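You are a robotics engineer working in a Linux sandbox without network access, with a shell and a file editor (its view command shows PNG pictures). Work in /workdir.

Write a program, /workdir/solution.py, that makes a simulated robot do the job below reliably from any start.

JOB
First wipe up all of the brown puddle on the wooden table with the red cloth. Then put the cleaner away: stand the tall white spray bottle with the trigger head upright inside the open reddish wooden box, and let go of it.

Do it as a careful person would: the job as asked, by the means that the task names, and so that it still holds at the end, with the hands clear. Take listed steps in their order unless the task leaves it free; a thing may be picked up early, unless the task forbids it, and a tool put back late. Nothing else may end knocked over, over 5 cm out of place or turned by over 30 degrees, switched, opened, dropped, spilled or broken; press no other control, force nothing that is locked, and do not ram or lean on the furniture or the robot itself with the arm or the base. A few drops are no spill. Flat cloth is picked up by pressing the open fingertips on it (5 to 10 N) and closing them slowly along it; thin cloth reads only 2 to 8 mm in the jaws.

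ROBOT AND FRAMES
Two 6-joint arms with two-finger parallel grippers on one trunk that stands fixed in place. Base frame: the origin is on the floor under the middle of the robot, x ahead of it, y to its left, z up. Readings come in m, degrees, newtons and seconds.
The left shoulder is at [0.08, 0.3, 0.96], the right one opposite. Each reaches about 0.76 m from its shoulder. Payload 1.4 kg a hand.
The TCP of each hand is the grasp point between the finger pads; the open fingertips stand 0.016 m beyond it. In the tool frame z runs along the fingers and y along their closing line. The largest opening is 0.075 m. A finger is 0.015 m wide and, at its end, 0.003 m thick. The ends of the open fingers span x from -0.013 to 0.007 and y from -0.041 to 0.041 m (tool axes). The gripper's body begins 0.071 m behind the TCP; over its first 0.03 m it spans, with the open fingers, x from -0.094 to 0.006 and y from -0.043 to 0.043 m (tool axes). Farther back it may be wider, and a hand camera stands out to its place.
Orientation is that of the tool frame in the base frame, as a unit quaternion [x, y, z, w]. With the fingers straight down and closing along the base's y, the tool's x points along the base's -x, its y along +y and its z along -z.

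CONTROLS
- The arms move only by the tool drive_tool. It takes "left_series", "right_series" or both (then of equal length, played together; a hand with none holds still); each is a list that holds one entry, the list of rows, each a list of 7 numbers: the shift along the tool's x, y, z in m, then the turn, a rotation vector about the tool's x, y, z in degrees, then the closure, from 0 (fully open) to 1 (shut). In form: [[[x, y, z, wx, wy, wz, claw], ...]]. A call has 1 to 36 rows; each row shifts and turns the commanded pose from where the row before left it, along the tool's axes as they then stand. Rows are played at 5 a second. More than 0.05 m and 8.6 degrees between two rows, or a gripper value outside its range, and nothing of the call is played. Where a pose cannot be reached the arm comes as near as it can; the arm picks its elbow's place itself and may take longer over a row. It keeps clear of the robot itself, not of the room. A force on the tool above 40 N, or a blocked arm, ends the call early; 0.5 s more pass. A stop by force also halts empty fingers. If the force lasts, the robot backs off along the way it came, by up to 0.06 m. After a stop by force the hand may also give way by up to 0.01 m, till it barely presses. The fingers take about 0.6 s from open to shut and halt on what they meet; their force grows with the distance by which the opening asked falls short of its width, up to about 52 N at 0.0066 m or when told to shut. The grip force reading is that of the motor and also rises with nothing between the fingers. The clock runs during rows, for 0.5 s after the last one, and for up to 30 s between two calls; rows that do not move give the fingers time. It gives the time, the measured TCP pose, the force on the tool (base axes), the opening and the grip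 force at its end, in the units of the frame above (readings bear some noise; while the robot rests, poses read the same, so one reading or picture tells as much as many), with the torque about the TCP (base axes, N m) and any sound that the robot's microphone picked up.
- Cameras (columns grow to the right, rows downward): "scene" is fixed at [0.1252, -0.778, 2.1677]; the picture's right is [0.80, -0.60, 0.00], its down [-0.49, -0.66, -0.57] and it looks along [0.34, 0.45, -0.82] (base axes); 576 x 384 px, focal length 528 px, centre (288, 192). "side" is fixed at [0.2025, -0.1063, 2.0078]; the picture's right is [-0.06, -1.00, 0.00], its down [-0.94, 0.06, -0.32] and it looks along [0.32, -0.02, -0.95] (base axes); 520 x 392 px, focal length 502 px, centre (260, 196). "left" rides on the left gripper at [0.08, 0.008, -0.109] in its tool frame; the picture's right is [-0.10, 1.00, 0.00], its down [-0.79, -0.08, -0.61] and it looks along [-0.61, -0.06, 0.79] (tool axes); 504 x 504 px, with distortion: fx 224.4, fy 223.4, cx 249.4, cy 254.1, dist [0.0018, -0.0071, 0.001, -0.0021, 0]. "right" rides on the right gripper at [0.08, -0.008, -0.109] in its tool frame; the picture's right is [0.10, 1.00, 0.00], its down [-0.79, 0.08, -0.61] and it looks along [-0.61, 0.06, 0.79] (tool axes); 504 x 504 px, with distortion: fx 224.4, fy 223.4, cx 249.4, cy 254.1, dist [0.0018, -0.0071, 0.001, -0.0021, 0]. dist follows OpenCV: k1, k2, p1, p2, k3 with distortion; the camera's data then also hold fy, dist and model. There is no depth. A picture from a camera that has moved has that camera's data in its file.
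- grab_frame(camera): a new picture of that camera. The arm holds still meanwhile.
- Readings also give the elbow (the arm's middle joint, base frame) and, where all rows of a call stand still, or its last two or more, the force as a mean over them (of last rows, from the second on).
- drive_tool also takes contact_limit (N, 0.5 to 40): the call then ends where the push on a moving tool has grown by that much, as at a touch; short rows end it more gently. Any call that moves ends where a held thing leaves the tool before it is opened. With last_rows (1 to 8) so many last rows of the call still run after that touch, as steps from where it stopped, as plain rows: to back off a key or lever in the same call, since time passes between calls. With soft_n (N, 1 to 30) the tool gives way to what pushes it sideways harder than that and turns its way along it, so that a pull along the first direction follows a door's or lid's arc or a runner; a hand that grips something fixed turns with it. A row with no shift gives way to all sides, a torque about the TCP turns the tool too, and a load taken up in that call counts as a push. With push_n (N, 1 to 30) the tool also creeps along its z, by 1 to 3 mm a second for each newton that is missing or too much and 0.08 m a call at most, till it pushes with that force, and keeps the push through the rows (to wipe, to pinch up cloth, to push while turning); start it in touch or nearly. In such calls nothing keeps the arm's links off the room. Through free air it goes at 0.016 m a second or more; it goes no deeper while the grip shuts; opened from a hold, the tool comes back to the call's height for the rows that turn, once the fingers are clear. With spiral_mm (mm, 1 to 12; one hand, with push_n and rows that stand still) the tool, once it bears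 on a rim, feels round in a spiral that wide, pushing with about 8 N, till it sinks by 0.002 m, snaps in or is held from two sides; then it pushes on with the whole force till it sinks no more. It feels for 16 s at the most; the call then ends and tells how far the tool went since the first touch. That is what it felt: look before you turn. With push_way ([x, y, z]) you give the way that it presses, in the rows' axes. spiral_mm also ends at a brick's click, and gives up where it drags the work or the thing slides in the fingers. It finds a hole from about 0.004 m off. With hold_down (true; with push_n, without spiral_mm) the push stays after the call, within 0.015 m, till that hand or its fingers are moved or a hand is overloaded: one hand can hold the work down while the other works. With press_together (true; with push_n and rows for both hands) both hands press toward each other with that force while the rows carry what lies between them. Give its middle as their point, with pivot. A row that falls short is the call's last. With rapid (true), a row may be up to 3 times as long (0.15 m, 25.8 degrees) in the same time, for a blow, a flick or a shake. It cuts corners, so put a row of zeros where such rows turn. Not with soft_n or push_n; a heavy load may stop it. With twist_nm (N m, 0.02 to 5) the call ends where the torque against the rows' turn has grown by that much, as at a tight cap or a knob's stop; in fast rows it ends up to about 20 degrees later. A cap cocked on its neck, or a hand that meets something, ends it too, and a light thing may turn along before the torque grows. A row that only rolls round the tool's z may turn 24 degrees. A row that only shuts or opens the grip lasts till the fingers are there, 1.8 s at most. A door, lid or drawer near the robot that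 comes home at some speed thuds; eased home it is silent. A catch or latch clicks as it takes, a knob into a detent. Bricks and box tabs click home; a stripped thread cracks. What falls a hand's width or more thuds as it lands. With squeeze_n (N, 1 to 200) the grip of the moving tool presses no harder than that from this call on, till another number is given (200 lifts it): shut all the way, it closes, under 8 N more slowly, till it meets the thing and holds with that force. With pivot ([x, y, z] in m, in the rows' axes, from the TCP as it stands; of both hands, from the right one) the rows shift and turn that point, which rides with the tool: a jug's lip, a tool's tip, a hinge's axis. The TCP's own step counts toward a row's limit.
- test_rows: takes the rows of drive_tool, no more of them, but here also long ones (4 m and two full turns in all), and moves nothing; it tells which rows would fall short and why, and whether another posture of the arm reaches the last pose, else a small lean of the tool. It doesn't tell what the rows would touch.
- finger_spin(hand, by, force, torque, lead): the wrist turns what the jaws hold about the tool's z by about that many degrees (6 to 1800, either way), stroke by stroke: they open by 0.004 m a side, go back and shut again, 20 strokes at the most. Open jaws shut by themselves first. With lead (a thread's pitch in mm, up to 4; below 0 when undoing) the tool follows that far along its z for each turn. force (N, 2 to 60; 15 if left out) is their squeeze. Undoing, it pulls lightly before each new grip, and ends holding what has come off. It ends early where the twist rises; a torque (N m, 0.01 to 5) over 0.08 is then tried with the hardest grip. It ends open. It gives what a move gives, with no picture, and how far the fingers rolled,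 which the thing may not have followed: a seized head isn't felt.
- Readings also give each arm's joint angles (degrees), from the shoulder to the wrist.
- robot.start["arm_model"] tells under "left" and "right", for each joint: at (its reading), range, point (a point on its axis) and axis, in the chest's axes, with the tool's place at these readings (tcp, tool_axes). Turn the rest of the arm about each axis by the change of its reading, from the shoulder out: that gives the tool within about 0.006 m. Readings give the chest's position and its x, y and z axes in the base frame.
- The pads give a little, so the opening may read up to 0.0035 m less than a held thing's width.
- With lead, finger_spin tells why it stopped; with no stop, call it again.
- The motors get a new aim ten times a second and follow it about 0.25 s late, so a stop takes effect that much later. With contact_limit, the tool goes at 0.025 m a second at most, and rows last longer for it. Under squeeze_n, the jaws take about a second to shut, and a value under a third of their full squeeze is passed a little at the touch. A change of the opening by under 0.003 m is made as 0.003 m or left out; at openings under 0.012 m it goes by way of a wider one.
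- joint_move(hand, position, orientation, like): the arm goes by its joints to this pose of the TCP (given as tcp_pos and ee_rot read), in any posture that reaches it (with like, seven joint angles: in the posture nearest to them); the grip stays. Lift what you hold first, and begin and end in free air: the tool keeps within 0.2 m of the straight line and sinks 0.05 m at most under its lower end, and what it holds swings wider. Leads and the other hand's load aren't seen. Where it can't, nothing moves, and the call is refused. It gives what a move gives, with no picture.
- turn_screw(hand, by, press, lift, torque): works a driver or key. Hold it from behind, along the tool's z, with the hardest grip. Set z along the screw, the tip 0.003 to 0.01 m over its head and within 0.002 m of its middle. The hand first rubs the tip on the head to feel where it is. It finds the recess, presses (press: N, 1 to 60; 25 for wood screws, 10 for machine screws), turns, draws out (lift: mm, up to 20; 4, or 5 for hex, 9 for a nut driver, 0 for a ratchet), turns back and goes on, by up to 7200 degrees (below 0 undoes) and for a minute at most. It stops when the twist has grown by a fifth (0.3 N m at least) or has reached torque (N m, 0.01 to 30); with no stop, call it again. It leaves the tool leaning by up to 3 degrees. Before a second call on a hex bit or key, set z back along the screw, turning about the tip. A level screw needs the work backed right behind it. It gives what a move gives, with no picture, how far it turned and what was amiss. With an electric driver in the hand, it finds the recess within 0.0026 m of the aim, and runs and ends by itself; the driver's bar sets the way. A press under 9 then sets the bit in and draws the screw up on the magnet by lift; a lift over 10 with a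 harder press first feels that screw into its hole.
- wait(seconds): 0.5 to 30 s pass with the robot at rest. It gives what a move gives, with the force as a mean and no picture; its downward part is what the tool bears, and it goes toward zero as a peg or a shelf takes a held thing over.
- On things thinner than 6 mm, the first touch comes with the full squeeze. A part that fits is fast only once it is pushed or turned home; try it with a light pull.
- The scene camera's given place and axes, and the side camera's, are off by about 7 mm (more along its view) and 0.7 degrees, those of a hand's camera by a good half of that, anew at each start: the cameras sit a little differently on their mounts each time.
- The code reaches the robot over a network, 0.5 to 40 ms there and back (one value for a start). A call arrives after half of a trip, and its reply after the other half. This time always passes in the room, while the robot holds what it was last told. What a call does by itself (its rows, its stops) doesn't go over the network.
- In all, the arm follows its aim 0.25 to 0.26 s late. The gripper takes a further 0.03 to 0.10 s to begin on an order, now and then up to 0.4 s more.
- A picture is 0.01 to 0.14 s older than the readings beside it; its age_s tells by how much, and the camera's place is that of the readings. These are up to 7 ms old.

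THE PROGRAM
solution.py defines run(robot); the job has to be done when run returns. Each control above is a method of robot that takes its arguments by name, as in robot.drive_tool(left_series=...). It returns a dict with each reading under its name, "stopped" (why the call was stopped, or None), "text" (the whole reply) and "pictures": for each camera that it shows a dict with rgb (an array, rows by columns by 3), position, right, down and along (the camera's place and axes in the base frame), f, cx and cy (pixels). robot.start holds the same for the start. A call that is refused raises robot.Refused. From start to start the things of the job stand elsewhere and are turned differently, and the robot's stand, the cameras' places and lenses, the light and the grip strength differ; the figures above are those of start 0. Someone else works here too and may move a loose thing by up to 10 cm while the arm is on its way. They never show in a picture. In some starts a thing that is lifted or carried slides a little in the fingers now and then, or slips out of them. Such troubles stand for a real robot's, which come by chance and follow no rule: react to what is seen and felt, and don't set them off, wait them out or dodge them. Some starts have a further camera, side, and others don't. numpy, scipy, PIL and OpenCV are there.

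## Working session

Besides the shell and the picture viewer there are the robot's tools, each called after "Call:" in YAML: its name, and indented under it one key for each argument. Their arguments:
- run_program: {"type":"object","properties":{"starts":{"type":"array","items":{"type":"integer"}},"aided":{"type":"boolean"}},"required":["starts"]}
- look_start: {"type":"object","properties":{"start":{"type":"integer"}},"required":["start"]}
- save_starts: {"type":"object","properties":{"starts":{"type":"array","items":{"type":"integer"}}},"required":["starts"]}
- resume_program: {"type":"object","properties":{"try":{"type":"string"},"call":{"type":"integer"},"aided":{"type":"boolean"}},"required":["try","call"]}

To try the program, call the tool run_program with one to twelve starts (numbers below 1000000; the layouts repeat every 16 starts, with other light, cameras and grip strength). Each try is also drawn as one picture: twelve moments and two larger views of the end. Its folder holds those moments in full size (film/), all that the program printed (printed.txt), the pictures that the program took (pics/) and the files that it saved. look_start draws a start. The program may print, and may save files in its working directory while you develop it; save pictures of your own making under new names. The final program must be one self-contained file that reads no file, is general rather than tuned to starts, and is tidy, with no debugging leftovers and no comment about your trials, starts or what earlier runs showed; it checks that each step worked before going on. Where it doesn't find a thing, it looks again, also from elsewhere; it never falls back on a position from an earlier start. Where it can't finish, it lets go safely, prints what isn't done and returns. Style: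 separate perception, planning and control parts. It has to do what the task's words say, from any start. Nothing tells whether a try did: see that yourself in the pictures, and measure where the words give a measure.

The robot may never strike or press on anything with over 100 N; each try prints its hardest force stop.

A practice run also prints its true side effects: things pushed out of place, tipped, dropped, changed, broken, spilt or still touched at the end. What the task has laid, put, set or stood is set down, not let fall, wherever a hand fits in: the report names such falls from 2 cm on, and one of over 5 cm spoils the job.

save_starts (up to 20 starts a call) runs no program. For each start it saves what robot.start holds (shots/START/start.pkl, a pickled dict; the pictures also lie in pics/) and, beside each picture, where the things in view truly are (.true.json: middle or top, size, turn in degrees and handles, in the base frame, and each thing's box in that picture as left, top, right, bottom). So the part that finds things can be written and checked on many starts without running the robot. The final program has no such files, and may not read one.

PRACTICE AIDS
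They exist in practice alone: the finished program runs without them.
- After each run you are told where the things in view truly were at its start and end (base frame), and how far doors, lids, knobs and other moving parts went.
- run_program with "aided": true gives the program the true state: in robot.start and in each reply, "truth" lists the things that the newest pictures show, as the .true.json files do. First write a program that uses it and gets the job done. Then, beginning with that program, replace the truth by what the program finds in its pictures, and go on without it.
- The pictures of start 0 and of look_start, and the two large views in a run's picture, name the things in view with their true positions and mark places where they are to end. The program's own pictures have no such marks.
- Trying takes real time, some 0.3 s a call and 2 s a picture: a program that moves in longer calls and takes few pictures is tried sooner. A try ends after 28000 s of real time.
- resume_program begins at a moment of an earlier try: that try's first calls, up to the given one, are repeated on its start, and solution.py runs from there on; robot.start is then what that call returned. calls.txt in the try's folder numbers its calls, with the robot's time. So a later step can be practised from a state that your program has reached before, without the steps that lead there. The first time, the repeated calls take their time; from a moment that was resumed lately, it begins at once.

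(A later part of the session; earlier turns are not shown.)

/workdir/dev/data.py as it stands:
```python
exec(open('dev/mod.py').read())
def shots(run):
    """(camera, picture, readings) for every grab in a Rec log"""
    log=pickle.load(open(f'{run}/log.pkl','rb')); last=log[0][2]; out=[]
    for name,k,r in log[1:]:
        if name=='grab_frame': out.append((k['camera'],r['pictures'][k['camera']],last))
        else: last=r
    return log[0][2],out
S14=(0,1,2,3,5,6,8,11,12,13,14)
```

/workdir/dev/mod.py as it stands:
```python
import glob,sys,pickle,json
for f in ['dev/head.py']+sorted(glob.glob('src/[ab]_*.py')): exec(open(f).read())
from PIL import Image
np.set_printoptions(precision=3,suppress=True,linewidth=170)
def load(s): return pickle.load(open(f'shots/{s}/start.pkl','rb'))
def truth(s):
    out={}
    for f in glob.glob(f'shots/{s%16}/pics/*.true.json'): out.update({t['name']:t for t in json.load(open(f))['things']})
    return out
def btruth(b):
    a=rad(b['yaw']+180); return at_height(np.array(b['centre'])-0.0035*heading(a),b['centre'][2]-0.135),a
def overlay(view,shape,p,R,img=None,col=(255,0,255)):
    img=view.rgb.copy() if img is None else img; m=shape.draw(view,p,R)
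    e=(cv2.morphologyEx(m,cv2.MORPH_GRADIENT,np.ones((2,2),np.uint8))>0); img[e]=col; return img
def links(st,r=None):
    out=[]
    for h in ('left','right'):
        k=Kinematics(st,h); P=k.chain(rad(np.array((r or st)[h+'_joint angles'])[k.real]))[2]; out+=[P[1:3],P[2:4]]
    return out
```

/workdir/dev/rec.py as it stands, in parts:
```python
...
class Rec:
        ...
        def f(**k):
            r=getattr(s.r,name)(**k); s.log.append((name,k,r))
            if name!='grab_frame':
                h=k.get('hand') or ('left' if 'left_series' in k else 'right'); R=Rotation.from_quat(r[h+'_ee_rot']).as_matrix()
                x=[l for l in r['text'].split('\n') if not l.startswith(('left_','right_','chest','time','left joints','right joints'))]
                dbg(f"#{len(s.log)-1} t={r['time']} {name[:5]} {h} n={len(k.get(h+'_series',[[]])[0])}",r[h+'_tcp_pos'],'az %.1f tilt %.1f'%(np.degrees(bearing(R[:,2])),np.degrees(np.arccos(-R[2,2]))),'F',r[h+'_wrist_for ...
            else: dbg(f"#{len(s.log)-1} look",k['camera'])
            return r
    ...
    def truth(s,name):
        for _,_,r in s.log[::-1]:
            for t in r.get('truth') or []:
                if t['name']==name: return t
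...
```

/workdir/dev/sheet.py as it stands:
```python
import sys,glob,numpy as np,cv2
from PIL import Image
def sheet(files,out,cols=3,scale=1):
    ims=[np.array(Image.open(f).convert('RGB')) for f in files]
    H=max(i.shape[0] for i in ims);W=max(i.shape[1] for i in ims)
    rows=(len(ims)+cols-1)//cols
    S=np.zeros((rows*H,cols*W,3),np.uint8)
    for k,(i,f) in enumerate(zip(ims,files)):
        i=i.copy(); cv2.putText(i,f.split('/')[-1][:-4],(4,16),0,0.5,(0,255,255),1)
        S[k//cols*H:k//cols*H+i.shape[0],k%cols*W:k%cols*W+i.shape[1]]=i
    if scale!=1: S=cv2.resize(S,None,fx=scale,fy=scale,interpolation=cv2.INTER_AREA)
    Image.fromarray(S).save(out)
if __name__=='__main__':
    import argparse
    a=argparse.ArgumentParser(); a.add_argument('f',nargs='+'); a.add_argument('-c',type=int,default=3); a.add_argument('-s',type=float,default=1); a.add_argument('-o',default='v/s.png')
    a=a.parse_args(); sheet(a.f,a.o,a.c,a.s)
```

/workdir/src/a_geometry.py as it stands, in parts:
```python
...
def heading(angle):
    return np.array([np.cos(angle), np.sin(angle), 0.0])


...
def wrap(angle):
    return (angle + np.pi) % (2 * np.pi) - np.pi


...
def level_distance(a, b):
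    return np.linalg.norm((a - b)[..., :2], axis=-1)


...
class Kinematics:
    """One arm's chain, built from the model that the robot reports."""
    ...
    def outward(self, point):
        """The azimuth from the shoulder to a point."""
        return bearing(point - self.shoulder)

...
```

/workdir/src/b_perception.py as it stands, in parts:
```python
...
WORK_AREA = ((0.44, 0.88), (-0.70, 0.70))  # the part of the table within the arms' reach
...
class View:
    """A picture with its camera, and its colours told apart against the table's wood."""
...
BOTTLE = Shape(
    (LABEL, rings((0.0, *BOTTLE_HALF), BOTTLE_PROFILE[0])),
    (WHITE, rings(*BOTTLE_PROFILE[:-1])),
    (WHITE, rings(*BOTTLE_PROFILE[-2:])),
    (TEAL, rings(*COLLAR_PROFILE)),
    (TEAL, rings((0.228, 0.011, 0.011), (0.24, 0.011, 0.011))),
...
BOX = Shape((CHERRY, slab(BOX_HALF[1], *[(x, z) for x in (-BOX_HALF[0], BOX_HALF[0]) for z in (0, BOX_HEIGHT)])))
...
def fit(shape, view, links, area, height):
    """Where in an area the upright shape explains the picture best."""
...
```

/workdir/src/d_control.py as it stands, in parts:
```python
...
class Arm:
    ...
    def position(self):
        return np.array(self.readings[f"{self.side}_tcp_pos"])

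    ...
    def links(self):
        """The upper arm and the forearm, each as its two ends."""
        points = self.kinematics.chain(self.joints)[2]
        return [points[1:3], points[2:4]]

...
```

View /workdir/v/a.png

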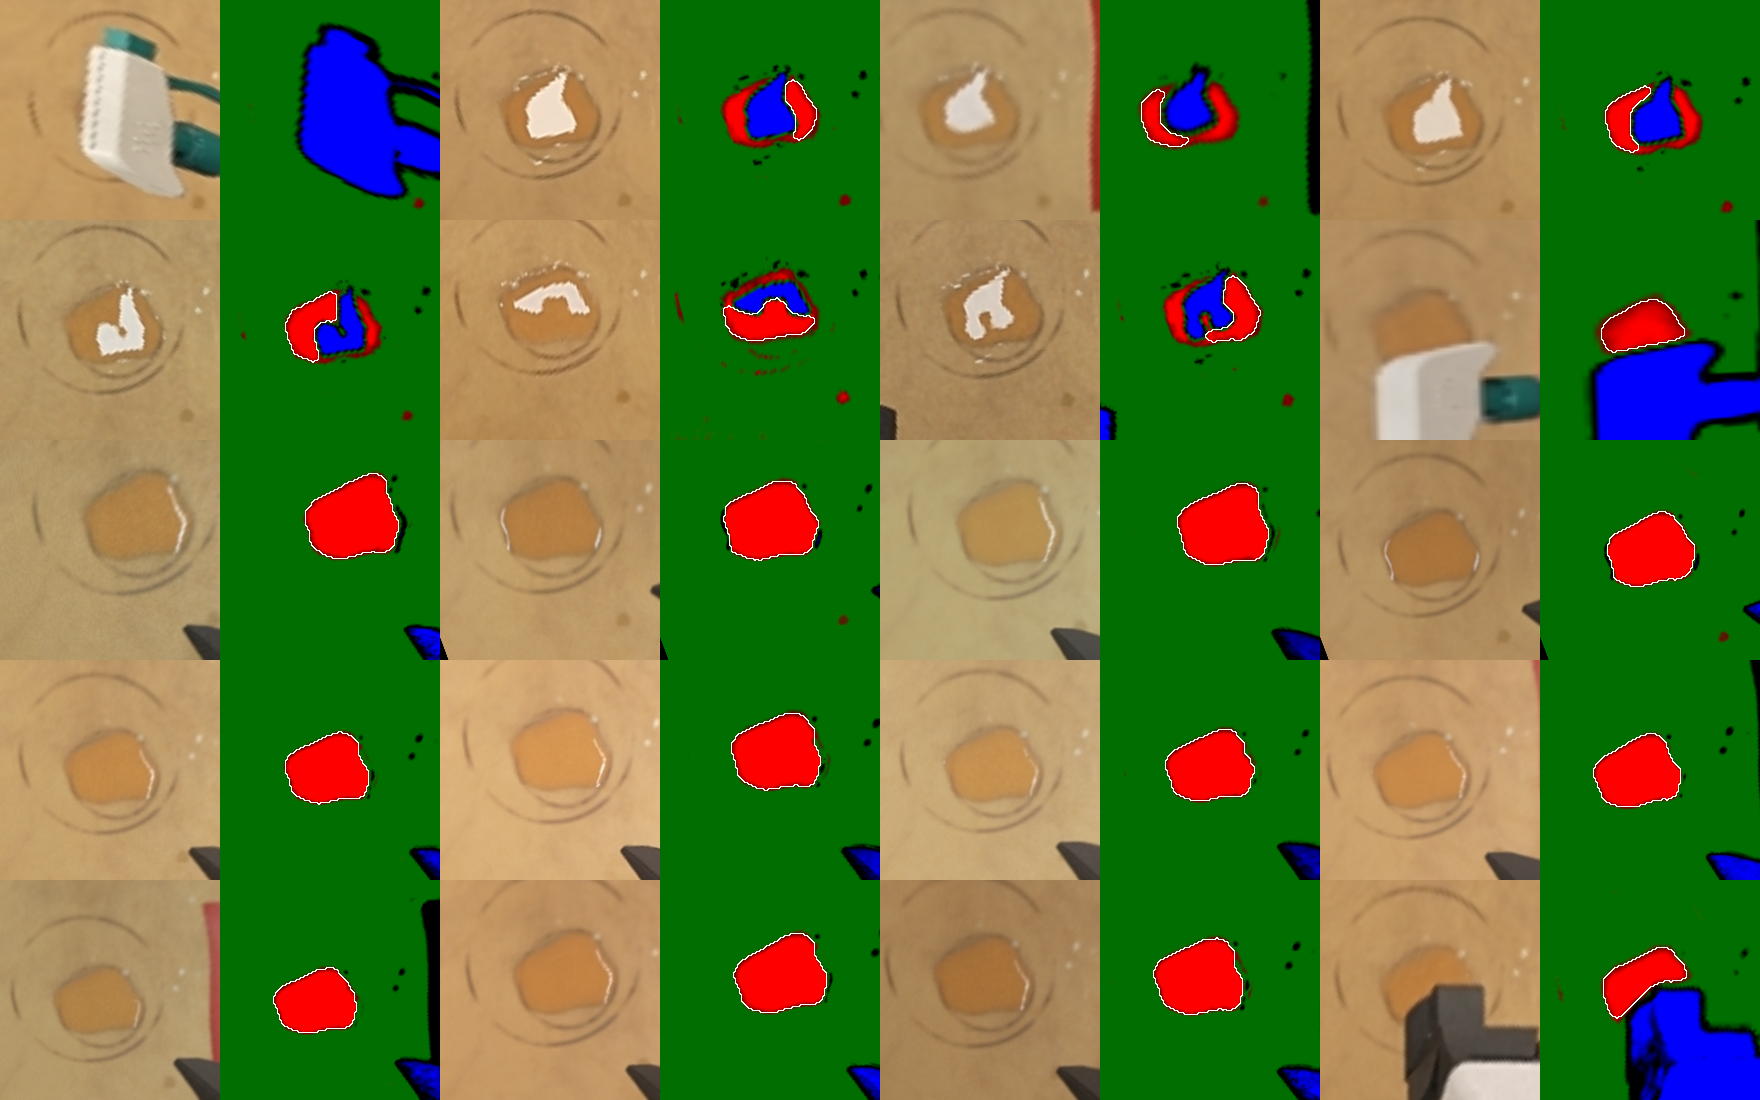

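```bash
cd /workdir && tail -n 45 runs/006_start1/solution.py; echo ------; cat runs/006_start1/printed.txt | cut -c1-200 | head -40; echo -----; cat dev/e9.py
```

```text
            e=np.r_[p-pp,0.25*Rot.from_matrix(R@RR.T).as_rotvec()]
            if np.linalg.norm(e)<1e-4: break
            Jm=np.vstack([np.cross(A,pp-P).T,0.25*A.T])
            dq=np.linalg.solve(Jm.T@Jm+1e-4*np.eye(6),Jm.T@e)
            dq*=min(1,0.3/np.abs(dq).max())
            q=np.clip(q+dq,s.lim[:,0],s.lim[:,1])
        return q,np.linalg.norm(e)
KP=np.array([80,80,80,10,10,10.])
def run(robot):
    d=Dev(robot); h='left'; k=Kin(robot.start,h)
    def cmdfor(p,R,F):
        q,e=k.ik(np.array(p,float),R,np.radians(np.array(d.last[h+'_joint angles'])[J]))
        pp,RR,P,A=k.fk(q)
        qc=q+(np.cross(A,pp+RR[:,2]*0.016-P)@np.array(F,float))/KP
        if e>1e-3: print('unreach',e)
        return k.fk(qc)[:2]
    def path(pts,F,tilt=43,step=0.015):
        rows=[];prev=None
        for p in pts:
            R=orient(np.degrees(np.arctan2(p[1]-0.3,p[0]-0.06)),tilt)
            pc,Rc=cmdfor(p,R,F)
            rows+=d.rows(h,pc,Rc,step=step); d.cmd[h]=(pc,Rc)
        for i in range(0,len(rows),36):
            r=d.call('drive_tool',left_series=[rows[i:i+36]]); d.show(h,r)
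            print([l for l in r['text'].split('\n') if not l.startswith(('left_','right_','chest','time','left joints'))], 'want',pts[-1],'tilt',np.degrees(np.arccos(-d.pose(h)[1][2,2])).round(1))
    d.go(h,[0.38,0.3,0.98])
    path([[0.64,0.258,0.95]],[0,0,0],38,0.03)
    path([[0.64,0.258,0.90]],[0,0,0],38)
    path([[0.64,0.258,0.90]],[0,0,-7],38,0.005)
    d.hold(h,list(np.linspace(0,1,12))+[1,1])
    d.grab('left')
    path([[0.64,0.258,0.93]],[0,0,0])
    d.grab('left'); d.tr()
    def look():
        path([[0.56,0.26,0.95]],[0,0,0],35); d.grab('side'); d.grab('scene'); d.tr()
    for rnd in range(4):
        path([[0.68,0.36,0.93],[0.68,0.36,0.905]],[0,0,0],45)
        pts=[]
        for i,x in enumerate([0.685,0.66,0.635,0.61]):
            ys=np.linspace(0.37,0.53,5)
            for y in (ys if i%2==0 else ys[::-1]): pts.append([x-0.1*(y-0.45),y,0.905])
        path(pts,[0,0,-3],45,0.015); d.tr(); d.grab('left')
        path([[0.61,0.37,0.93]],[0,0,0],42)
        look()
    d.save()
------
#1 t=1.4 left cmd [0.38 0.3  0.98] meas [0.3785 0.2998 0.975 ] dR [0.1 0.8 0. ] F [1.3, 0.8, -1.5] w 0.075 0.0 stop None []
#2 t=3.8 left cmd [0.64  0.258 0.95 ] meas [0.6375 0.2599 0.9537] dR [0.  0.  0.3] F [-13.3, 1.8, -3.6] w 0.075 0.2 stop None []
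[] want [0.64, 0.258, 0.95] tilt 38.0
#3 t=5.2 left cmd [0.64  0.258 0.9  ] meas [0.6413 0.2593 0.9035] dR [ 0.  -0.3  0.2] F [1.7, 0.8, 2.5] w 0.075 0.1 stop None []
[] want [0.64, 0.258, 0.9] tilt 38.3
#4 t=8.1 left cmd [0.6081 0.2603 0.8533] meas [0.639  0.26   0.9004] dR [-0.5 -9.6  0.2] F [-1.7, 0.6, 7.9] w 0.075 0.1 stop None []
[] want [0.64, 0.258, 0.9] tilt 38.0
#5 t=12.7 left cmd [0.6081 0.2603 0.8533] meas [0.6392 0.2596 0.9004] dR [-0.4 -9.5  0.3] F [3.2, 0.3, 8.7] w 0.0025 57.0 stop None []
#7 t=14.5 left cmd [0.64  0.258 0.93 ] meas [0.6381 0.2592 0.9193] dR [0.3 1.4 0.2] F [13.1, -0.2, 1.0] w 0.0025 56.8 stop None []
[] want [0.64, 0.258, 0.93] tilt 41.6
    {'name': 'solvent cloth', 'centre': [0.675, 0.256, 0.891], 'top_z': 0.914, 'own_corners': [[0.607, 0.318, 0.881], [0.596, 0.204, 0.881], [0.766, 0.189, 0.881], [0.762, 0.326, 0.881]], 'lies_open':
#9 t=17.0 left cmd [0.68  0.36  0.905] meas [0.6809 0.359  0.912 ] dR [ 0.3 -0.3 -0.5] F [8.9, 1.2, 2.2] w 0.0025 56.8 stop None []
[] want [0.68, 0.36, 0.905] tilt 45.3
unreach 0.0031250309504240437
#10 t=24.8 left cmd [0.6033 0.3682 0.8825] meas [0.6339 0.4403 0.9039] dR [-0.4 -4.2  6.1] F [-5.8, -3.0, 1.3] w 0.0025 56.7 stop None []
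[] want [np.float64(0.618), np.float64(0.37), 0.905] tilt 44.5
#11 t=29.3 left cmd [0.6033 0.3682 0.8825] meas [0.6173 0.3858 0.9032] dR [ 2.5 -4.4  1.7] F [1.3, 3.0, 3.2] w 0.0025 57.4 stop None []
[] want [np.float64(0.618), np.float64(0.37), 0.905] tilt 45.1
    {'name': 'solvent cloth', 'centre': [0.654, 0.409, 0.887], 'top_z': 0.907, 'own_corners': [[0.597, 0.4, 0.885], [0.634, 0.345, 0.881], [0.749, 0.403, 0.881], [0.683, 0.512, 0.881]], 'lies_open': 0
#13 t=30.6 left cmd [0.61 0.37 0.93] meas [0.6084 0.3738 0.9203] dR [0.5 1.1 0.6] F [9.1, 1.3, 0.2] w 0.0025 57.0 stop None []
[] want [0.61, 0.37, 0.93] tilt 41.0
#14 t=32.9 left cmd [0.56 0.26 0.95] meas [0.5586 0.2627 0.9391] dR [0.1 1.3 0.6] F [2.9, 0.0, -2.0] w 0.0025 57.2 stop None []
[] want [0.56, 0.26, 0.95] tilt 33.7
    {'name': 'solvent cloth', 'centre': [0.592, 0.276, 0.9], 'top_z': 0.935, 'own_corners': [[0.528, 0.262, 0.899], [0.561, 0.238, 0.881], [0.693, 0.259, 0.881], [0.622, 0.368, 0.881]], 'lies_open': 0
#17 t=36.0 left cmd [0.68  0.36  0.905] meas [0.6823 0.3581 0.9108] dR [ 0.3 -0.6 -0.1] F [6.6, -0.4, 2.7] w 0.0025 56.4 stop None []
[] want [0.68, 0.36, 0.905] tilt 45.6
unreach 0.003125034962177132
#18 t=43.8 left cmd [0.6033 0.3682 0.8825] meas [0.6345 0.4412 0.9063] dR [ 0.1 -4.5  6.3] F [-5.3, -2.8, 2.4] w 0.0025 57.1 stop None []
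[] want [np.float64(0.618), np.float64(0.37), 0.905] tilt 44.8
#19 t=48.3 left cmd [0.6033 0.3682 0.8825] meas [0.6212 0.3818 0.9055] dR [ 2.1 -4.9  1.3] F [4.4, 1.5, 3.9] w 0.0025 57.2 stop None []
[] want [np.float64(0.618), np.float64(0.37), 0.905] tilt 45.5
    {'name': 'solvent cloth', 'centre': [0.636, 0.369, 0.887], 'top_z': 0.908, 'own_corners': [[0.594, 0.384, 0.887], [0.627, 0.334, 0.881], [0.714, 0.346, 0.881], [0.6, 0.404, 0.881]], 'lies_open': 0
#21 t=49.6 left cmd [0.61 0.37 0.93] meas [0.6082 0.3729 0.9176] dR [0.3 1.2 0.4] F [0.2, 0.4, -2.7] w 0.0025 56.8 stop None []
[] want [0.61, 0.37, 0.93] tilt 40.9
#22 t=51.9 left cmd [0.56 0.26 0.95] meas [0.5624 0.2626 0.9434] dR [0.1 0.4 0.4] F [5.1, 0.2, -0.1] w 0.0025 57.4 stop None []
[] want [0.56, 0.26, 0.95] tilt 34.6
    {'name': 'solvent cloth', 'centre': [0.589, 0.281, 0.903], 'top_z': 0.939, 'own_corners': [[0.535, 0.265, 0.906], [0.559, 0.232, 0.881], [0.689, 0.291, 0.881], [0.588, 0.372, 0.881]], 'lies_open':
#25 t=55.1 left cmd [0.68  0.36  0.905] meas [0.6801 0.3587 0.9135] dR [ 0.1 -0.6 -0.3] F [-0.5, 0.0, 2.7] w 0.0025 57.4 stop None []
[] want [0.68, 0.36, 0.905] tilt 45.6
unreach 0.0031250361332971132
-----
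    W=7.0
    def spot(r,psi,z=1.073+0.15):
        a=rad(8)
        return k.points[0]*[1,1,0]+r*heading(a)+UP*z, pointing(a+rad(psi),rad(90))
    r=send(plan(g,R,0,W)+plan(g+UP*0.15,R,W,W,0.02),'lift')
    d.grab('side'); tr()
    for rr,psi in [(0.45,60),(0.55,60),(0.6,45),(0.5,45),(0.4,30),(0.5,30),(0.6,30),(0.4,0),(0.5,0),(0.6,0),(0.67,0),(0.67,20)]:
        d.p('== r',rr,'psi',psi)
        p,R=spot(rr,psi)
        qs=plan(p,R,W,W,0.02)
        r=jm(qs[-1]) if r['stopped'] else send(qs,'move')
        for n in (1,6,12):
            if r['stopped']: break
            r=hold(n)
    d.grab('side'); tr(); d.save()
```

```bash
cd /workdir && cat > /tmp/a.py <<'EOF'
exec(open('dev/data.py').read())
for s in range(16):
    t=truth(s); st=load(s); kl,kr=Kinematics(st,'left'),Kinematics(st,'right')
    p,a=btruth(t['spray bottle']); c=np.array(t['solvent cloth']['centre']); bx=[v for k,v in t.items() if 'box' in k or 'tray' in k or 'bin' in k]
    b=[v for v in t.values() if abs(v['size'][2]-0.07)<0.002 and abs(max(v['size'])-0.28)<0.003][0]; bc=np.array(b['centre'])
    h=heading(kl.outward(c)); d=np.cross(h,p-kl.shoulder)[2]
    print(s,'cloth',c[:2],'rL %.2f'%level_distance(c,kl.shoulder),'yaw',t['solvent cloth']['yaw'],'| bottle',p[:2],'off line %.2f'%d,'r %.2f az %.0f noz %.0f'%(level_distance(p,kr.shoulder),np.degrees(kr.outward(p)),np.degrees(wrap(a-kr.outward(p)))),'| box',bc[:2],b['yaw'],'r %.2f az %.0f'%(level_distance(bc,kr.shoulder),np.degrees(kr.outward(bc))),'d %.2f'%level_distance(p,bc))
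print(b)
EOF
python /tmp/a.py
```

```text
Traceback (most recent call last):
  File "/tmp/a.py", line 5, in <module>
    b=[v for v in t.values() if abs(v['size'][2]-0.07)<0.002 and abs(max(v['size'])-0.28)<0.003][0]; bc=np.array(b['centre'])
                                    ~^^^^^^^^
KeyError: 'size'
```

```bash
cd /workdir && sed -i "s/if abs(v\['size'\]\[2\]/if 'size' in v and abs(v['size'][2]/; s/'yaw',t\['solvent cloth'\]\['yaw'\],//" /tmp/a.py && python /tmp/a.py; cat runs/010_start15/printed.txt | cut -c1-220 | head -20; head -40 dev/e8.py
```

```text
0 cloth [0.683 0.008] rL 0.69 | bottle [ 0.53  -0.084] off line -0.15 r 0.52 az 25 noz 129 | box [ 0.596 -0.454] -89.0 r 0.56 az -16 d 0.38
1 cloth [0.683 0.258] rL 0.62 | bottle [0.671 0.031] off line -0.23 r 0.70 az 28 noz 177 | box [ 0.752 -0.25 ] 168.0 r 0.69 az 4 d 0.29
2 cloth [0.683 0.008] rL 0.69 | bottle [ 0.558 -0.225] off line -0.26 r 0.50 az 9 noz -75 | box [ 0.712 -0.525] 40.0 r 0.69 az -19 d 0.34
3 cloth [0.683 0.258] rL 0.62 | bottle [0.625 0.056] off line -0.21 r 0.67 az 32 noz -168 | box [ 0.751 -0.255] 172.0 r 0.69 az 4 d 0.34
4 cloth [0.683 0.008] rL 0.69 | bottle [ 0.646 -0.162] off line -0.17 r 0.60 az 13 noz -119 | box [ 0.681 -0.532] -54.0 r 0.66 az -20 d 0.37
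5 cloth [0.683 0.058] rL 0.67 | bottle [ 0.561 -0.115] off line -0.21 r 0.53 az 20 noz 117 | box [ 0.717 -0.392] -103.0 r 0.66 az -8 d 0.32
6 cloth [0.683 0.058] rL 0.67 | bottle [ 0.701 -0.167] off line -0.20 r 0.65 az 12 noz -171 | box [ 0.622 -0.399] -27.0 r 0.57 az -10 d 0.25
7 cloth [0.683 0.058] rL 0.67 | bottle [ 0.629 -0.153] off line -0.22 r 0.59 az 15 noz 172 | box [ 0.728 -0.373] 106.0 r 0.67 az -6 d 0.24
8 cloth [0.683 0.058] rL 0.67 | bottle [ 0.754 -0.222] off line -0.23 r 0.70 az 6 noz -50 | box [ 0.747 -0.459] 127.0 r 0.71 az -13 d 0.24
9 cloth [0.683 0.058] rL 0.67 | bottle [ 0.525 -0.162] off line -0.26 r 0.49 az 17 noz 39 | box [ 0.669 -0.413] -4.0 r 0.62 az -11 d 0.29
10 cloth [0.683 0.058] rL 0.67 | bottle [ 0.532 -0.098] off line -0.20 r 0.51 az 23 noz -34 | box [ 0.749 -0.402] 68.0 r 0.70 az -8 d 0.37
11 cloth [0.683 0.058] rL 0.67 | bottle [ 0.638 -0.119] off line -0.18 r 0.61 az 17 noz 112 | box [ 0.609 -0.44 ] 29.0 r 0.57 az -14 d 0.32
12 cloth [0.683 0.058] rL 0.67 | bottle [ 0.65  -0.184] off line -0.24 r 0.60 az 11 noz -143 | box [ 0.689 -0.443] 28.0 r 0.65 az -13 d 0.26
13 cloth [0.683 0.058] rL 0.67 | bottle [ 0.718 -0.207] off line -0.23 r 0.66 az 8 noz -16 | box [ 0.738 -0.47 ] 4.0 r 0.70 az -14 d 0.26
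14 cloth [0.683 0.058] rL 0.67 | bottle [ 0.577 -0.105] off line -0.19 r 0.55 az 21 noz 142 | box [ 0.557 -0.463] 4.0 r 0.52 az -18 d 0.36
15 cloth [0.683 0.058] rL 0.67 | bottle [ 0.624 -0.259] off line -0.32 r 0.57 az 4 noz -108 | box [ 0.679 -0.51 ] -101.0 r 0.65 az -19 d 0.26
{'name': 'cherry box', 'centre': [0.679, -0.51, 0.915], 'size': [0.2, 0.28, 0.07], 'yaw': -101.0, 'tilt': 0, 'foot_top_z': [0.88, 0.95]}
def run(robot):
    try: run2(robot)
    except SystemError: pass
def run2(robot):
    d=Dev(robot); h='right'; k=Kinematics(robot.start,h)
    T=lambda n,r=None:[t for t in (r or d.log[-1])['truth'] if t['name']==n]
    st={'q':k.home.copy(),'qc':k.home.copy()}
    def send(qs,**kw):
        rows=[]
        for qc in qs:
            n=max(1,int(np.ceil(max(np.abs(qc-st['qc']).max()/rad(4),np.linalg.norm(k.pose(qc)[0]-k.pose(st['qc'])[0])/0.03))))
            for i in range(1,n+1):
                p,R=k.pose(st['qc']+(qc-st['qc'])*i/n); rows+=d.rows(h,p,R,0.049,8.5); d.cmd[h]=(p,R)
            st['qc']=qc
        for i in range(0,len(rows),36):
            r=d.call('drive_tool',right_series=[rows[i:i+36]],**kw); d.show(h,r)
            x=[l for l in r['text'].split('\n') if not l.startswith(('left','right_','chest','time','right joints'))]
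            if r['stopped']: d.save(); raise SystemError('stop')
    def line(p,R,F0=0,F1=0,step=0.015):
        p0,R0=k.pose(st['q']); n=max(2,int(np.linalg.norm(p-p0)/step)+1,int(np.linalg.norm(turn_vector(R@R0.T))/rad(4))+1); qs=[]
        for i in range(1,n+1):
            q=k.solve(p0+(p-p0)*i/n,turn(turn_vector(R@R0.T)*i/n)@R0,st['q'])
            if q is None: d.p('unreachable',p); break
            st['q']=q; qs.append(q+k.lead(q,UP*(F0+(F1-F0)*i/n)))
        send(qs)
    def jump(p,R):
        q=k.solve(p,R); st['q']=q; send([q])
    def tr(): d.tr(names=('spray bottle',))
    def bottle():
        d.grab('side'); tr(); b=T('spray bottle')[0]; a=rad(b['yaw']+180)
        return at_height(np.array(b['centre'])-0.0035*heading(a),0.88),a
    line(np.array([0.30,-0.3,0.99]),pointing(0,rad(10)),step=0.03)
    jump(np.array([0.36,-0.3,1.1]),pointing(0,rad(90)))
    foot,a=bottle()
    az0=k.azimuth_to(foot)
    az=min([a+i*np.pi/2 for i in range(4)],key=lambda x:abs(wrap(x-az0))); az=az0+wrap(az-az0)
    d.p('phi',np.degrees(wrap(a-az)),'psi',np.degrees(az-az0))
    R=pointing(az,rad(90)); g=foot+UP*0.193-0.002*heading(az)
    d.claw[h]=0.33 if abs(np.sin(a-az))>0.5 else 0.0
    jump(g-0.12*heading(az),R); None
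```

```bash
cd /workdir && ls runs/009_start15 runs/008_start15 runs/008_start15/pics | tr '\n' ' '; for r in 008 009 010; do echo; echo == $r; cat runs/${r}_start15/dbg.txt runs/${r}_start15/printed.txt 2>/dev/null| cut -c1-230 | grep -v '^ *$' | head -34 | tail -22; done
```

```text
runs/008_start15: calls.txt film film.png log.pkl pics printed.txt solution.py  runs/008_start15/pics: 000_left.json 000_left.png 000_right.json 000_right.png 000_scene.json 000_scene.png 000_side.json 000_side.png 004_side.json 004_side.png 006_right.json 006_right.png 007_side.json 007_side.png 009_right.json 009_right.png 010_side.json 010_side.png 013_right.json 013_right.png 015_right.json 015_right.png 017_right.json 017_right.png 020_right.json 020_right.png 023_right.json 023_right.png 024_side.json 024_side.png 027_side.json 027_side.png 029_right.json 029_right.png 031_right.json 031_right.png 034_right.json 034_right.png 036_right.json 036_right.png  runs/009_start15: calls.txt dbg.txt film film.png log.pkl pics printed.txt solution.py 
== 008
    {'name': 'cherry box', 'centre': [0.679, -0.51, 0.915], 'yaw': -101.0, 'tilt': 0}
    {'name': 'spray bottle trigger', 'centre': [0.615, -0.298, 1.105], 'now': -0.0}
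#10 t=13.0 right cmd [ 0.5928 -0.251   1.0729] meas [ 0.5903 -0.2517  1.0743] dR [ 0.2 -0.4 -0. ] F [-5.8, -0.8, -1.2] w 0.05 0.1 stop None []
#12 t=14.3 right cmd [ 0.6219 -0.2582  1.0729] meas [ 0.6194 -0.2587  1.0756] dR [ 0.2 -0.4 -0.2] F [-7.9, -1.2, -1.0] w 0.05 0.0 stop None []
    {'name': 'spray bottle', 'centre': [0.623, -0.262, 1.015], 'yaw': 76.0, 'tilt': 0}
    {'name': 'cherry box', 'centre': [0.679, -0.51, 0.915], 'yaw': -101.0, 'tilt': 0}
    {'name': 'spray bottle trigger', 'centre': [0.615, -0.298, 1.105], 'now': -0.0}
#14 t=16.8 right cmd [ 0.6219 -0.2582  1.0729] meas [ 0.6196 -0.2595  1.0751] dR [ 0.7 -0.4 -0.6] F [-4.8, -1.2, -0.1] w 0.0308 51.4 stop None []
    {'name': 'spray bottle', 'centre': [0.624, -0.262, 1.015], 'yaw': 76.0, 'tilt': 0}
    {'name': 'cherry box', 'centre': [0.679, -0.51, 0.915], 'yaw': -101.0, 'tilt': 0}
    {'name': 'spray bottle trigger', 'centre': [0.615, -0.297, 1.105], 'now': -0.0}
#16 t=18.5 right cmd [ 0.6228 -0.2579  1.1272] meas [ 0.6215 -0.2585  1.0786] dR [-0.7  7.1 -0.1] F [-2.5, -0.8, -7.3] w 0.0308 51.1 stop None []
    {'name': 'spray bottle', 'centre': [0.624, -0.262, 1.016], 'yaw': 77.0, 'tilt': 2}
    {'name': 'cherry box', 'centre': [0.679, -0.51, 0.915], 'yaw': -101.0, 'tilt': 0}
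    {'name': 'spray bottle trigger', 'centre': [0.619, -0.296, 1.107], 'now': -0.0}
#18 t=20.6 right cmd [ 0.6197 -0.2586  1.2076] meas [ 0.6244 -0.2582  1.1116] dR [-2.3 14.6  0. ] F [1.4, 0.7, -12.9] w 0.0308 51.0 stop None []
#19 t=22.2 right cmd [ 0.6197 -0.2586  1.2076] meas [ 0.6174 -0.2575  1.076 ] dR [-2.9 21.3  0.4] F [-1.3, 0.9, -1.9] w 0.0308 51.0 stop stopped in row 3 (right hand): the arm was blocked; the commanded pose is now the measured on
    {'name': 'spray bottle', 'centre': [0.605, -0.262, 1.018], 'yaw': 78.0, 'tilt': 17}
    {'name': 'cherry box', 'centre': [0.679, -0.51, 0.915], 'yaw': -101.0, 'tilt': 0}
    {'name': 'spray bottle trigger', 'centre': [0.623, -0.294, 1.108], 'now': -0.0}
    {'name': 'spray bottle', 'centre': [0.605, -0.262, 1.018], 'yaw': 78.0, 'tilt': 17}
    {'name': 'cherry box', 'centre': [0.679, -0.51, 0.915], 'yaw': -101.0, 'tilt': 0}

== 009
    {'name': 'spray bottle', 'centre': [0.623, -0.262, 1.015], 'yaw': 76.0, 'tilt': 0}
#10 t=16.8 right cmd [ 0.6219 -0.2582  1.0729] meas [ 0.6194 -0.2602  1.0748] lag 0.004 dR [ 0.5 -0.5 -0.4] F [-3.8, -0.7, 0.9] w 0.0308 51.1 stop None
    {'name': 'spray bottle', 'centre': [0.624, -0.262, 1.015], 'yaw': 76.0, 'tilt': 0}
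#11 t=17.7 right cmd [ 0.6233 -0.2579  1.0956] meas [ 0.6192 -0.2598  1.076 ] lag 0.02 dR [-0.3  3.3 -0.4] F [-3.9, -1.4, -3.1] w 0.0308 51.4 stop None
#12 t=19.4 right cmd [ 0.6233 -0.2579  1.0956] meas [ 0.6193 -0.2598  1.0758] lag 0.02 dR [-0.3  3.3 -0.4] F [-3.9, -0.5, -1.9] w 0.0308 51.6 stop None
#13 t=20.4 right cmd [ 0.6234 -0.2579  1.1183] meas [ 0.6196 -0.2606  1.077 ] lag 0.042 dR [-0.9  7.2 -0.3] F [-6.4, 0.0, -4.5] w 0.0308 51.4 stop None
#14 t=22.1 right cmd [ 0.6234 -0.2579  1.1183] meas [ 0.6196 -0.2601  1.077 ] lag 0.042 dR [-0.9  7.  -0.3] F [-3.1, -0.6, -3.0] w 0.0308 50.8 stop None
#15 t=23.0 right cmd [ 0.6232 -0.2579  1.1241] meas [ 0.6195 -0.2599  1.0772] lag 0.047 dR [-1.1  8.  -0.5] F [-7.0, -1.2, -6.0] w 0.0308 51.2 stop None
#16 t=24.7 right cmd [ 0.6232 -0.2579  1.1241] meas [ 0.6195 -0.2598  1.0773] lag 0.047 dR [-1.1  8.  -0.3] F [-3.2, -0.6, -3.8] w 0.0308 51.4 stop None
#17 t=25.6 right cmd [ 0.623  -0.258   1.1298] meas [ 0.6195 -0.2601  1.0777] lag 0.052 dR [-1.4  9.  -0.3] F [-1.4, 1.0, -4.0] w 0.0308 51.6 stop None
#18 t=27.3 right cmd [ 0.623  -0.258   1.1298] meas [ 0.6195 -0.26    1.0777] lag 0.052 dR [-1.3  9.  -0.3] F [-2.0, 0.7, -4.6] w 0.0308 51.3 stop None
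#19 t=28.2 right cmd [ 0.6227 -0.258   1.1355] meas [ 0.6195 -0.2594  1.078 ] lag 0.058 dR [-1.5 10.  -0.3] F [-1.0, -0.3, -5.5] w 0.0308 51.8 stop None
#20 t=29.9 right cmd [ 0.6227 -0.258   1.1355] meas [ 0.6196 -0.2597  1.0778] lag 0.058 dR [-1.5 10.  -0.3] F [-4.1, -0.2, -5.6] w 0.0308 51.7 stop None
#21 t=30.8 right cmd [ 0.6223 -0.2581  1.1412] meas [ 0.6199 -0.2598  1.0783] lag 0.063 dR [-1.8 10.9 -0.3] F [-1.7, 0.4, -6.2] w 0.0308 51.0 stop None
#22 t=32.5 right cmd [ 0.6223 -0.2581  1.1412] meas [ 0.6198 -0.259   1.0781] lag 0.063 dR [-1.8 10.9 -0.3] F [-2.8, -0.4, -4.3] w 0.0308 51.3 stop None
#23 t=33.4 right cmd [ 0.6218 -0.2582  1.1469] meas [ 0.6199 -0.2591  1.0784] lag 0.069 dR [-2.1 11.9 -0.2] F [-3.7, -0.6, -5.5] w 0.0308 51.5 stop None
#24 t=35.1 right cmd [ 0.6218 -0.2582  1.1469] meas [ 0.6199 -0.2591  1.0784] lag 0.069 dR [-2.  11.9 -0.3] F [-3.1, -1.0, -6.1] w 0.0308 51.5 stop None
#25 t=36.0 right cmd [ 0.6213 -0.2583  1.1526] meas [ 0.6199 -0.259   1.0787] lag 0.074 dR [-2.3 12.9 -0.2] F [-3.8, -1.2, -5.8] w 0.0308 51.2 stop None
#26 t=37.7 right cmd [ 0.6213 -0.2583  1.1526] meas [ 0.62   -0.2589  1.0786] lag 0.074 dR [-2.3 12.8 -0.2] F [-3.4, -1.6, -6.1] w 0.0308 51.2 stop None
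#27 t=38.6 right cmd [ 0.6206 -0.2584  1.1583] meas [ 0.6201 -0.2593  1.079 ] lag 0.079 dR [-2.5 13.7 -0.2] F [-2.9, 0.2, -6.9] w 0.0308 51.1 stop None
#28 t=40.8 right cmd [ 0.6206 -0.2584  1.1583] meas [ 0.6202 -0.2596  1.0754] lag 0.083 dR [-2.2 14.2 -0.4] F [-0.3, -0.9, -0.5] w 0.0308 51.5 stop stopped in row 6 (right hand): the arm was blocked; the commanded pose is now the 
    {'name': 'spray bottle', 'centre': [0.624, -0.262, 1.015], 'yaw': 76.0, 'tilt': 0}

== 010
== r 0.45 psi 60
move36   t=25.3 lag 0.045 ang 15.0 dq [ -1.5   1.8  -6.8  -3.8 -13.9   0.4] err [ 0.018 -0.003 -0.006] [ -0.    0.9 -12.4] F [-3.7, 0.7, -10.8] 0.0325 
move6    t=27.0 lag 0.037 ang 8.4 dq [-0.1 -1.6 -2.6 -4.7 -0.8  0.6] err [ 0.     0.001 -0.004] [ 0.   0.7 -0.6] F [-5.3, 2.0, -9.4] 0.0325 
hold1    t=27.7 lag 0.037 ang 8.3 dq [-0.1 -1.6 -2.6 -4.7 -0.8  0.6] err [ 0.     0.001 -0.004] [ 0.1  0.6 -0.6] F [-4.6, 2.6, -10.9] 0.0325 
hold6    t=29.4 lag 0.036 ang 8.3 dq [-0.1 -1.7 -2.6 -4.7 -0.8  0.6] err [ 0.     0.001 -0.004] [ 0.1  0.6 -0.6] F [-4.9, 1.7, -9.4] 0.0325 
hold12   t=32.3 lag 0.036 ang 8.2 dq [-0.1 -1.7 -2.6 -4.7 -0.8  0.6] err [ 0.     0.    -0.004] [ 0.   0.5 -0.7] F [-3.1, 1.7, -11.0] 0.0325 
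== r 0.55 psi 60
move13   t=35.4 lag 0.044 ang 8.8 dq [ 0.3 -2.2 -2.3 -4.7  0.1  0.3] err [-0.001 -0.003 -0.001] [ 0.   0.1 -0.1] F [-11.6, 1.9, -14.9] 0.0325 
hold1    t=36.1 lag 0.043 ang 8.8 dq [ 0.3 -2.2 -2.3 -4.7  0.1  0.3] err [-0.001 -0.003 -0.001] [-0.   0.1 -0.3] F [-7.1, 0.4, -11.9] 0.0325 
hold6    t=37.8 lag 0.043 ang 8.8 dq [ 0.3 -2.2 -2.2 -4.7  0.1  0.3] err [-0.001 -0.003 -0.001] [ 0.   0.1 -0.1] F [-7.3, 1.0, -12.4] 0.0325 
hold12   t=40.7 lag 0.043 ang 8.8 dq [ 0.3 -2.2 -2.2 -4.7  0.1  0.3] err [-0.001 -0.002 -0.   ] [-0.   0.1 -0.2] F [-6.0, 0.8, -11.6] 0.0325 
== r 0.6 psi 45
move8    t=42.8 lag 0.062 ang 11.1 dq [ 0.3 -3.  -1.9 -6.2  0.3 -0. ] err [ 0.001 -0.003 -0.001] [-0.  -0.1  0. ] F [-8.8, 0.8, -13.0] 0.0325 
hold1    t=43.5 lag 0.062 ang 11.0 dq [ 0.3 -3.  -1.9 -6.2  0.3 -0. ] err [ 0.001 -0.003 -0.001] [-0.  -0.2 -0. ] F [-7.9, 0.4, -12.3] 0.0325 
hold6    t=45.2 lag 0.061 ang 11.0 dq [ 0.3 -3.  -1.9 -6.2  0.3 -0. ] err [ 0.001 -0.003 -0.001] [-0.  -0.2 -0. ] F [-7.4, 0.0, -12.0] 0.0325 
hold12   t=48.1 lag 0.061 ang 11.0 dq [ 0.3 -3.  -1.8 -6.2  0.3 -0. ] err [ 0.001 -0.003 -0.   ] [-0.  -0.2 -0. ] F [-7.7, -0.7, -11.5] 0.0325 
== r 0.5 psi 45
move13   t=51.3 lag 0.063 ang 11.6 dq [-0.2 -3.7 -2.1 -6.1 -0.8  0.4] err [ 0.008 -0.001 -0.012] [ 0.   1.2 -0.7] F [10.8, -1.0, -1.8] 0.0325 
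hold1    t=52.0 lag 0.064 ang 11.7 dq [-0.2 -3.7 -2.3 -6.1 -0.9  0.4] err [ 0.008 -0.001 -0.013] [-0.   1.3 -0.7] F [5.9, -0.2, -4.3] 0.0325 
hold6    t=53.7 lag 0.064 ang 11.7 dq [-0.2 -3.7 -2.3 -6.1 -0.9  0.4] err [ 0.008 -0.001 -0.013] [-0.   1.3 -0.7] F [6.0, -0.4, -4.5] 0.0325 
hold12   t=56.6 lag 0.064 ang 11.7 dq [-0.2 -3.6 -2.4 -6.1 -0.9  0.4] err [ 0.008 -0.001 -0.013] [ 0.   1.3 -0.7] F [6.8, -0.3, -5.2] 0.0325 
== r 0.4 psi 30
```

```bash
cd /workdir && for s in 15 4 7; do echo == $s; grep -E "spray bottle'|^lift|^#1[0-9]" runs/010_start$s/dbg.txt | cut -c1-200 | tail -5; done; ls runs/010_start15/film runs/010_start15/pics | tr '\n' ' '; python dev/sheet.py -c 4 -s 0.7 runs/010_start15/film/*.png
```

```text
== 15
    {'name': 'spray bottle', 'centre': [0.623, -0.262, 1.015], 'yaw': 76.0, 'tilt': 0}
    {'name': 'spray bottle', 'centre': [0.623, -0.262, 1.015], 'yaw': 76.0, 'tilt': 0}
lift20   t=17.5 lag 0.091 ang 15.0 dq [ 0.1 -3.2 -3.1 -8.6  0.5 -0.2] err [ 0.003  0.001 -0.01 ] [0.  1.  0.3] F [-6.2, -1.5, -12.9] 0.0333 
    {'name': 'spray bottle', 'centre': [0.628, -0.256, 1.117], 'yaw': 59.0, 'tilt': 7}
    {'name': 'spray bottle', 'centre': [0.704, -0.208, 1.038], 'yaw': 78.0, 'tilt': 23}
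== 4
    {'name': 'spray bottle', 'centre': [0.645, -0.165, 1.015], 'yaw': 74.0, 'tilt': 0}
    {'name': 'spray bottle', 'centre': [0.645, -0.165, 1.015], 'yaw': 74.0, 'tilt': 0}
lift18   t=18.0 lag 0.078 ang 13.2 dq [ 0.  -2.5 -3.2 -7.6  0.1  0. ] err [-0.001  0.    -0.002] [0.  0.  0.1] F [-13.2, -6.5, -16.8] 0.0304 
    {'name': 'spray bottle', 'centre': [0.647, -0.162, 1.155], 'yaw': 75.0, 'tilt': 1}
    {'name': 'spray bottle', 'centre': [0.714, -0.204, 1.051], 'yaw': 107.0, 'tilt': 21}
== 7
    {'name': 'spray bottle', 'centre': [0.626, -0.153, 1.015], 'yaw': 7.0, 'tilt': 0}
    {'name': 'spray bottle', 'centre': [0.626, -0.153, 1.015], 'yaw': 7.0, 'tilt': 0}
lift20   t=17.1 lag 0.101 ang 15.7 dq [-0.  -3.3 -3.5 -8.9  0.2  0. ] err [ 0.003  0.001 -0.011] [-0.3  0.9  0.2] F [-7.7, -2.5, -15.1] 0.032 
    {'name': 'spray bottle', 'centre': [0.631, -0.153, 1.143], 'yaw': 9.0, 'tilt': 4}
    {'name': 'spray bottle', 'centre': [0.709, -0.206, 1.067], 'yaw': 13.0, 'tilt': 18}
runs/010_start15/film: 00_0s.png 01_13s.png 02_25s.png 03_38s.png 04_43s.png 05_54s.png 06_59s.png 07_71s.png 08_77s.png 09_91s.png 10_99s.png 11_109s.png  runs/010_start15/pics: 000_left.json 000_left.png 000_right.json 000_right.png 000_scene.json 000_scene.png 000_side.json 000_side.png 003_side.json 003_side.png 006_side.json 006_side.png 008_side.json 008_side.png 013_side.json 013_side.png 072_side.json 072_side.png 
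```

View /workdir/v/s.png

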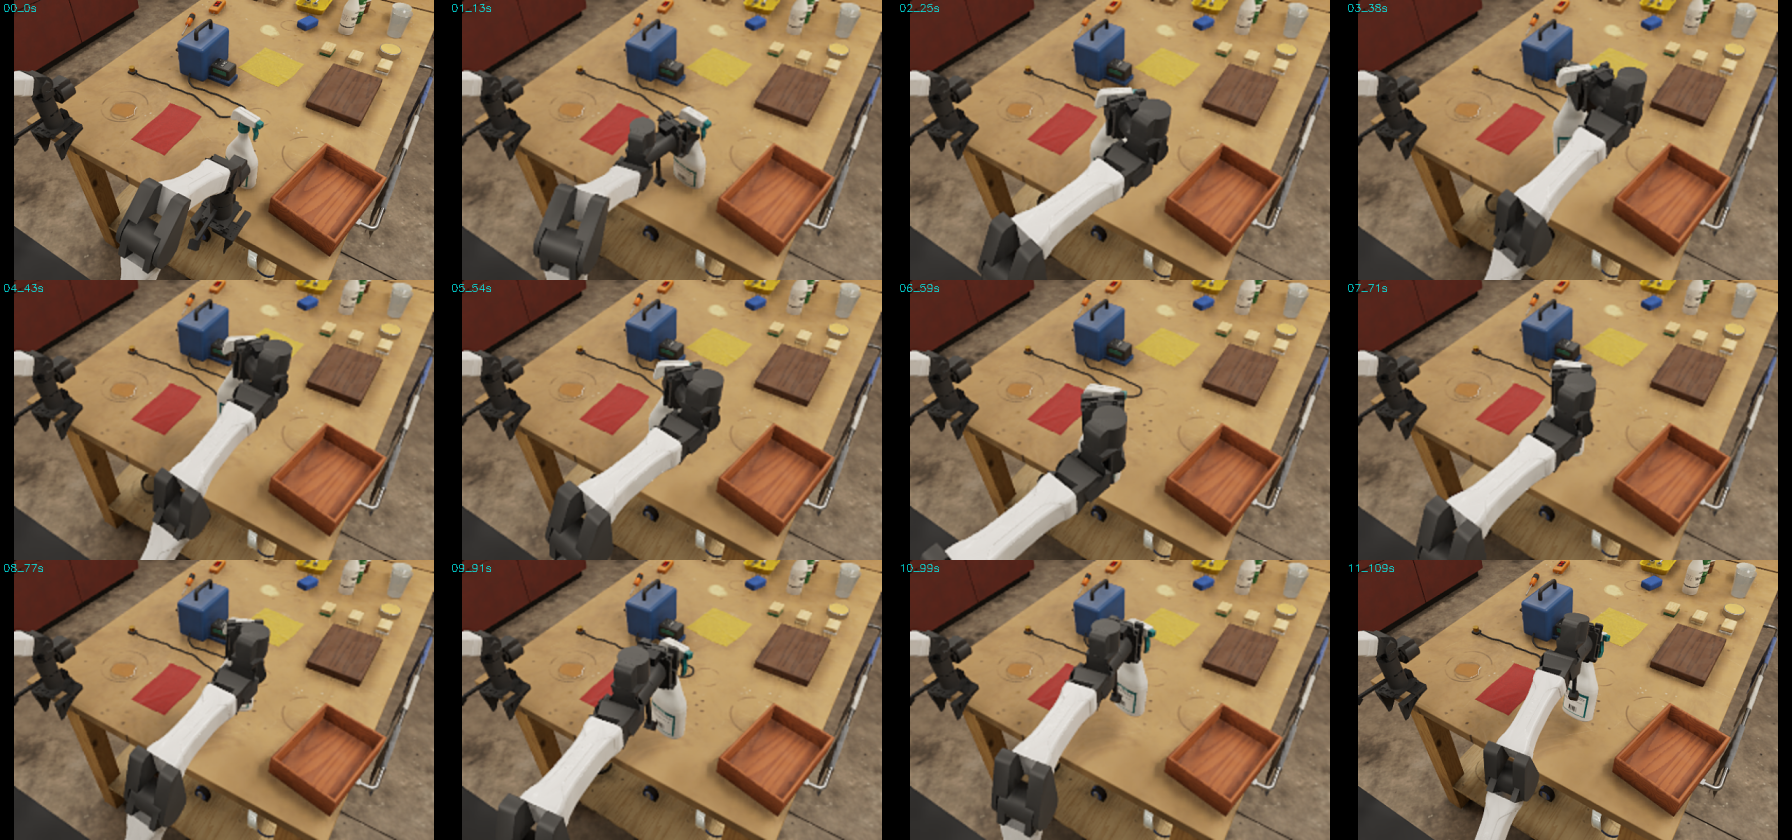

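```bash
cd /workdir && cat > /tmp/a.py <<'EOF'
exec(open('dev/data.py').read())
def around(p,r): return ((p[0]-r,p[0]+r),(p[1]-r,p[1]+r))
for s in S14:
    st,sh=shots(f'runs/014_start{s}'); p,a=btruth(truth(s)['spray bottle']); o=[s]
    for cn in ('side','scene'):
        L=[(pic,r) for c,pic,r in sh if c==cn]; first=(st['pictures'][cn],st) if cn=='side' else L[0]
        v0=View(first[0]); l0=links(st,first[1]); f0=fit(BOTTLE,v0,l0,WORK_AREA,0.88); b0=fit(BOX,v0,l0,WORK_AREA,0.88)
        v=View(L[-1][0]); l=links(st,L[-1][1]); f=fit(BOTTLE,v,l,around(p,0.12),0.88); b=fit(BOX,v,l,WORK_AREA,0.88)
        fp=max(fit(BOTTLE,v0,l0,((0.44,0.88),ar),0.88).match for ar in ((-0.7,p[1]-0.12),(p[1]+0.12,0.7)))
        fb=fit(BOX,v0,l0,((0.44,0.88),(b0.position[1]+0.3,0.7)),0.88).match
        o+=['|',cn,'%.2f'%f0.match,'re',((f.position-f0.position)[:2]*1000).round().astype(int),'%.2f'%f.match,'false %.2f'%fp,'box %.2f'%b0.match,((b.position-b0.position)[:2]*1000).round().astype(int),'%.2f false %.2f'%(b.match,fb)]
    print(*o)
EOF
python /tmp/a.py
```

```text
0 | side 0.79 re [-2  0] 0.78 false 0.00 box 0.94 [0 1] 0.91 false 0.00 | scene 0.66 re [ 1 -4] 0.28 false 0.00 box 0.98 [0 0] 0.98 false -0.40
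1 | side 0.88 re [ 0 -1] 0.77 false 0.00 box 0.92 [0 0] 0.92 false 0.00 | scene 0.74 re [0 0] 0.76 false 0.00 box 0.64 [-12  -9] 0.20 false 0.00
2 | side 0.74 re [0 1] 0.74 false 0.00 box 0.95 [0 0] 0.95 false -0.17 | scene 0.74 re [ 1 -1] 0.75 false 0.74 box 0.89 [0 0] 0.89 false 0.00
3 | side 0.86 re [0 0] 0.84 false 0.00 box 0.93 [0 0] 0.92 false 0.00 | scene 0.79 re [3 0] 0.81 false 0.79 box 0.98 [0 0] 0.98 false -0.32
5 | side 0.79 re [1 0] 0.82 false 0.00 box 0.91 [0 0] 0.91 false 0.00 | scene 1.07 re [ 1 -1] 1.05 false 0.00 box 0.94 [0 0] 0.94 false 0.00
6 | side 0.88 re [ 0 -1] 0.83 false 0.10 box 0.87 [ 0 -1] 0.63 false 0.00 | scene 0.74 re [-1  0] 0.77 false 0.75 box 0.85 [ 0 -6] 0.60 false 0.00
8 | side 0.79 re [-1  0] 0.80 false 0.00 box 0.94 [0 0] 0.95 false 0.00 | scene 0.67 re [ 1 -2] 0.21 false 0.00 box 0.89 [0 0] 0.90 false 0.00
11 | side 0.82 re [1 0] 0.77 false 0.00 box 0.93 [0 0] 0.92 false 0.00 | scene 0.83 re [ 0 -1] 0.91 false 0.00 box 0.76 [-3  5] 0.43 false 0.00
12 | side 0.82 re [ 1 -1] 0.81 false 0.00 box 0.93 [-1  2] 0.80 false 0.00 | scene 0.86 re [0 1] 0.86 false 0.34 box 1.00 [0 0] 1.00 false 1.00
13 | side 0.62 re [-2  0] 0.62 false 0.00 box 0.81 [0 0] 0.80 false 0.00 | scene 1.10 re [ 4 -1] 1.12 false 1.10 box 0.93 [0 0] 0.93 false -0.16
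14 | side 0.74 re [-1  0] 0.71 false 0.00 box 0.95 [0 0] 0.95 false 0.00 | scene 0.83 re [-2  1] 0.85 false 0.00 box 0.97 [0 0] 0.97 false 0.00
```

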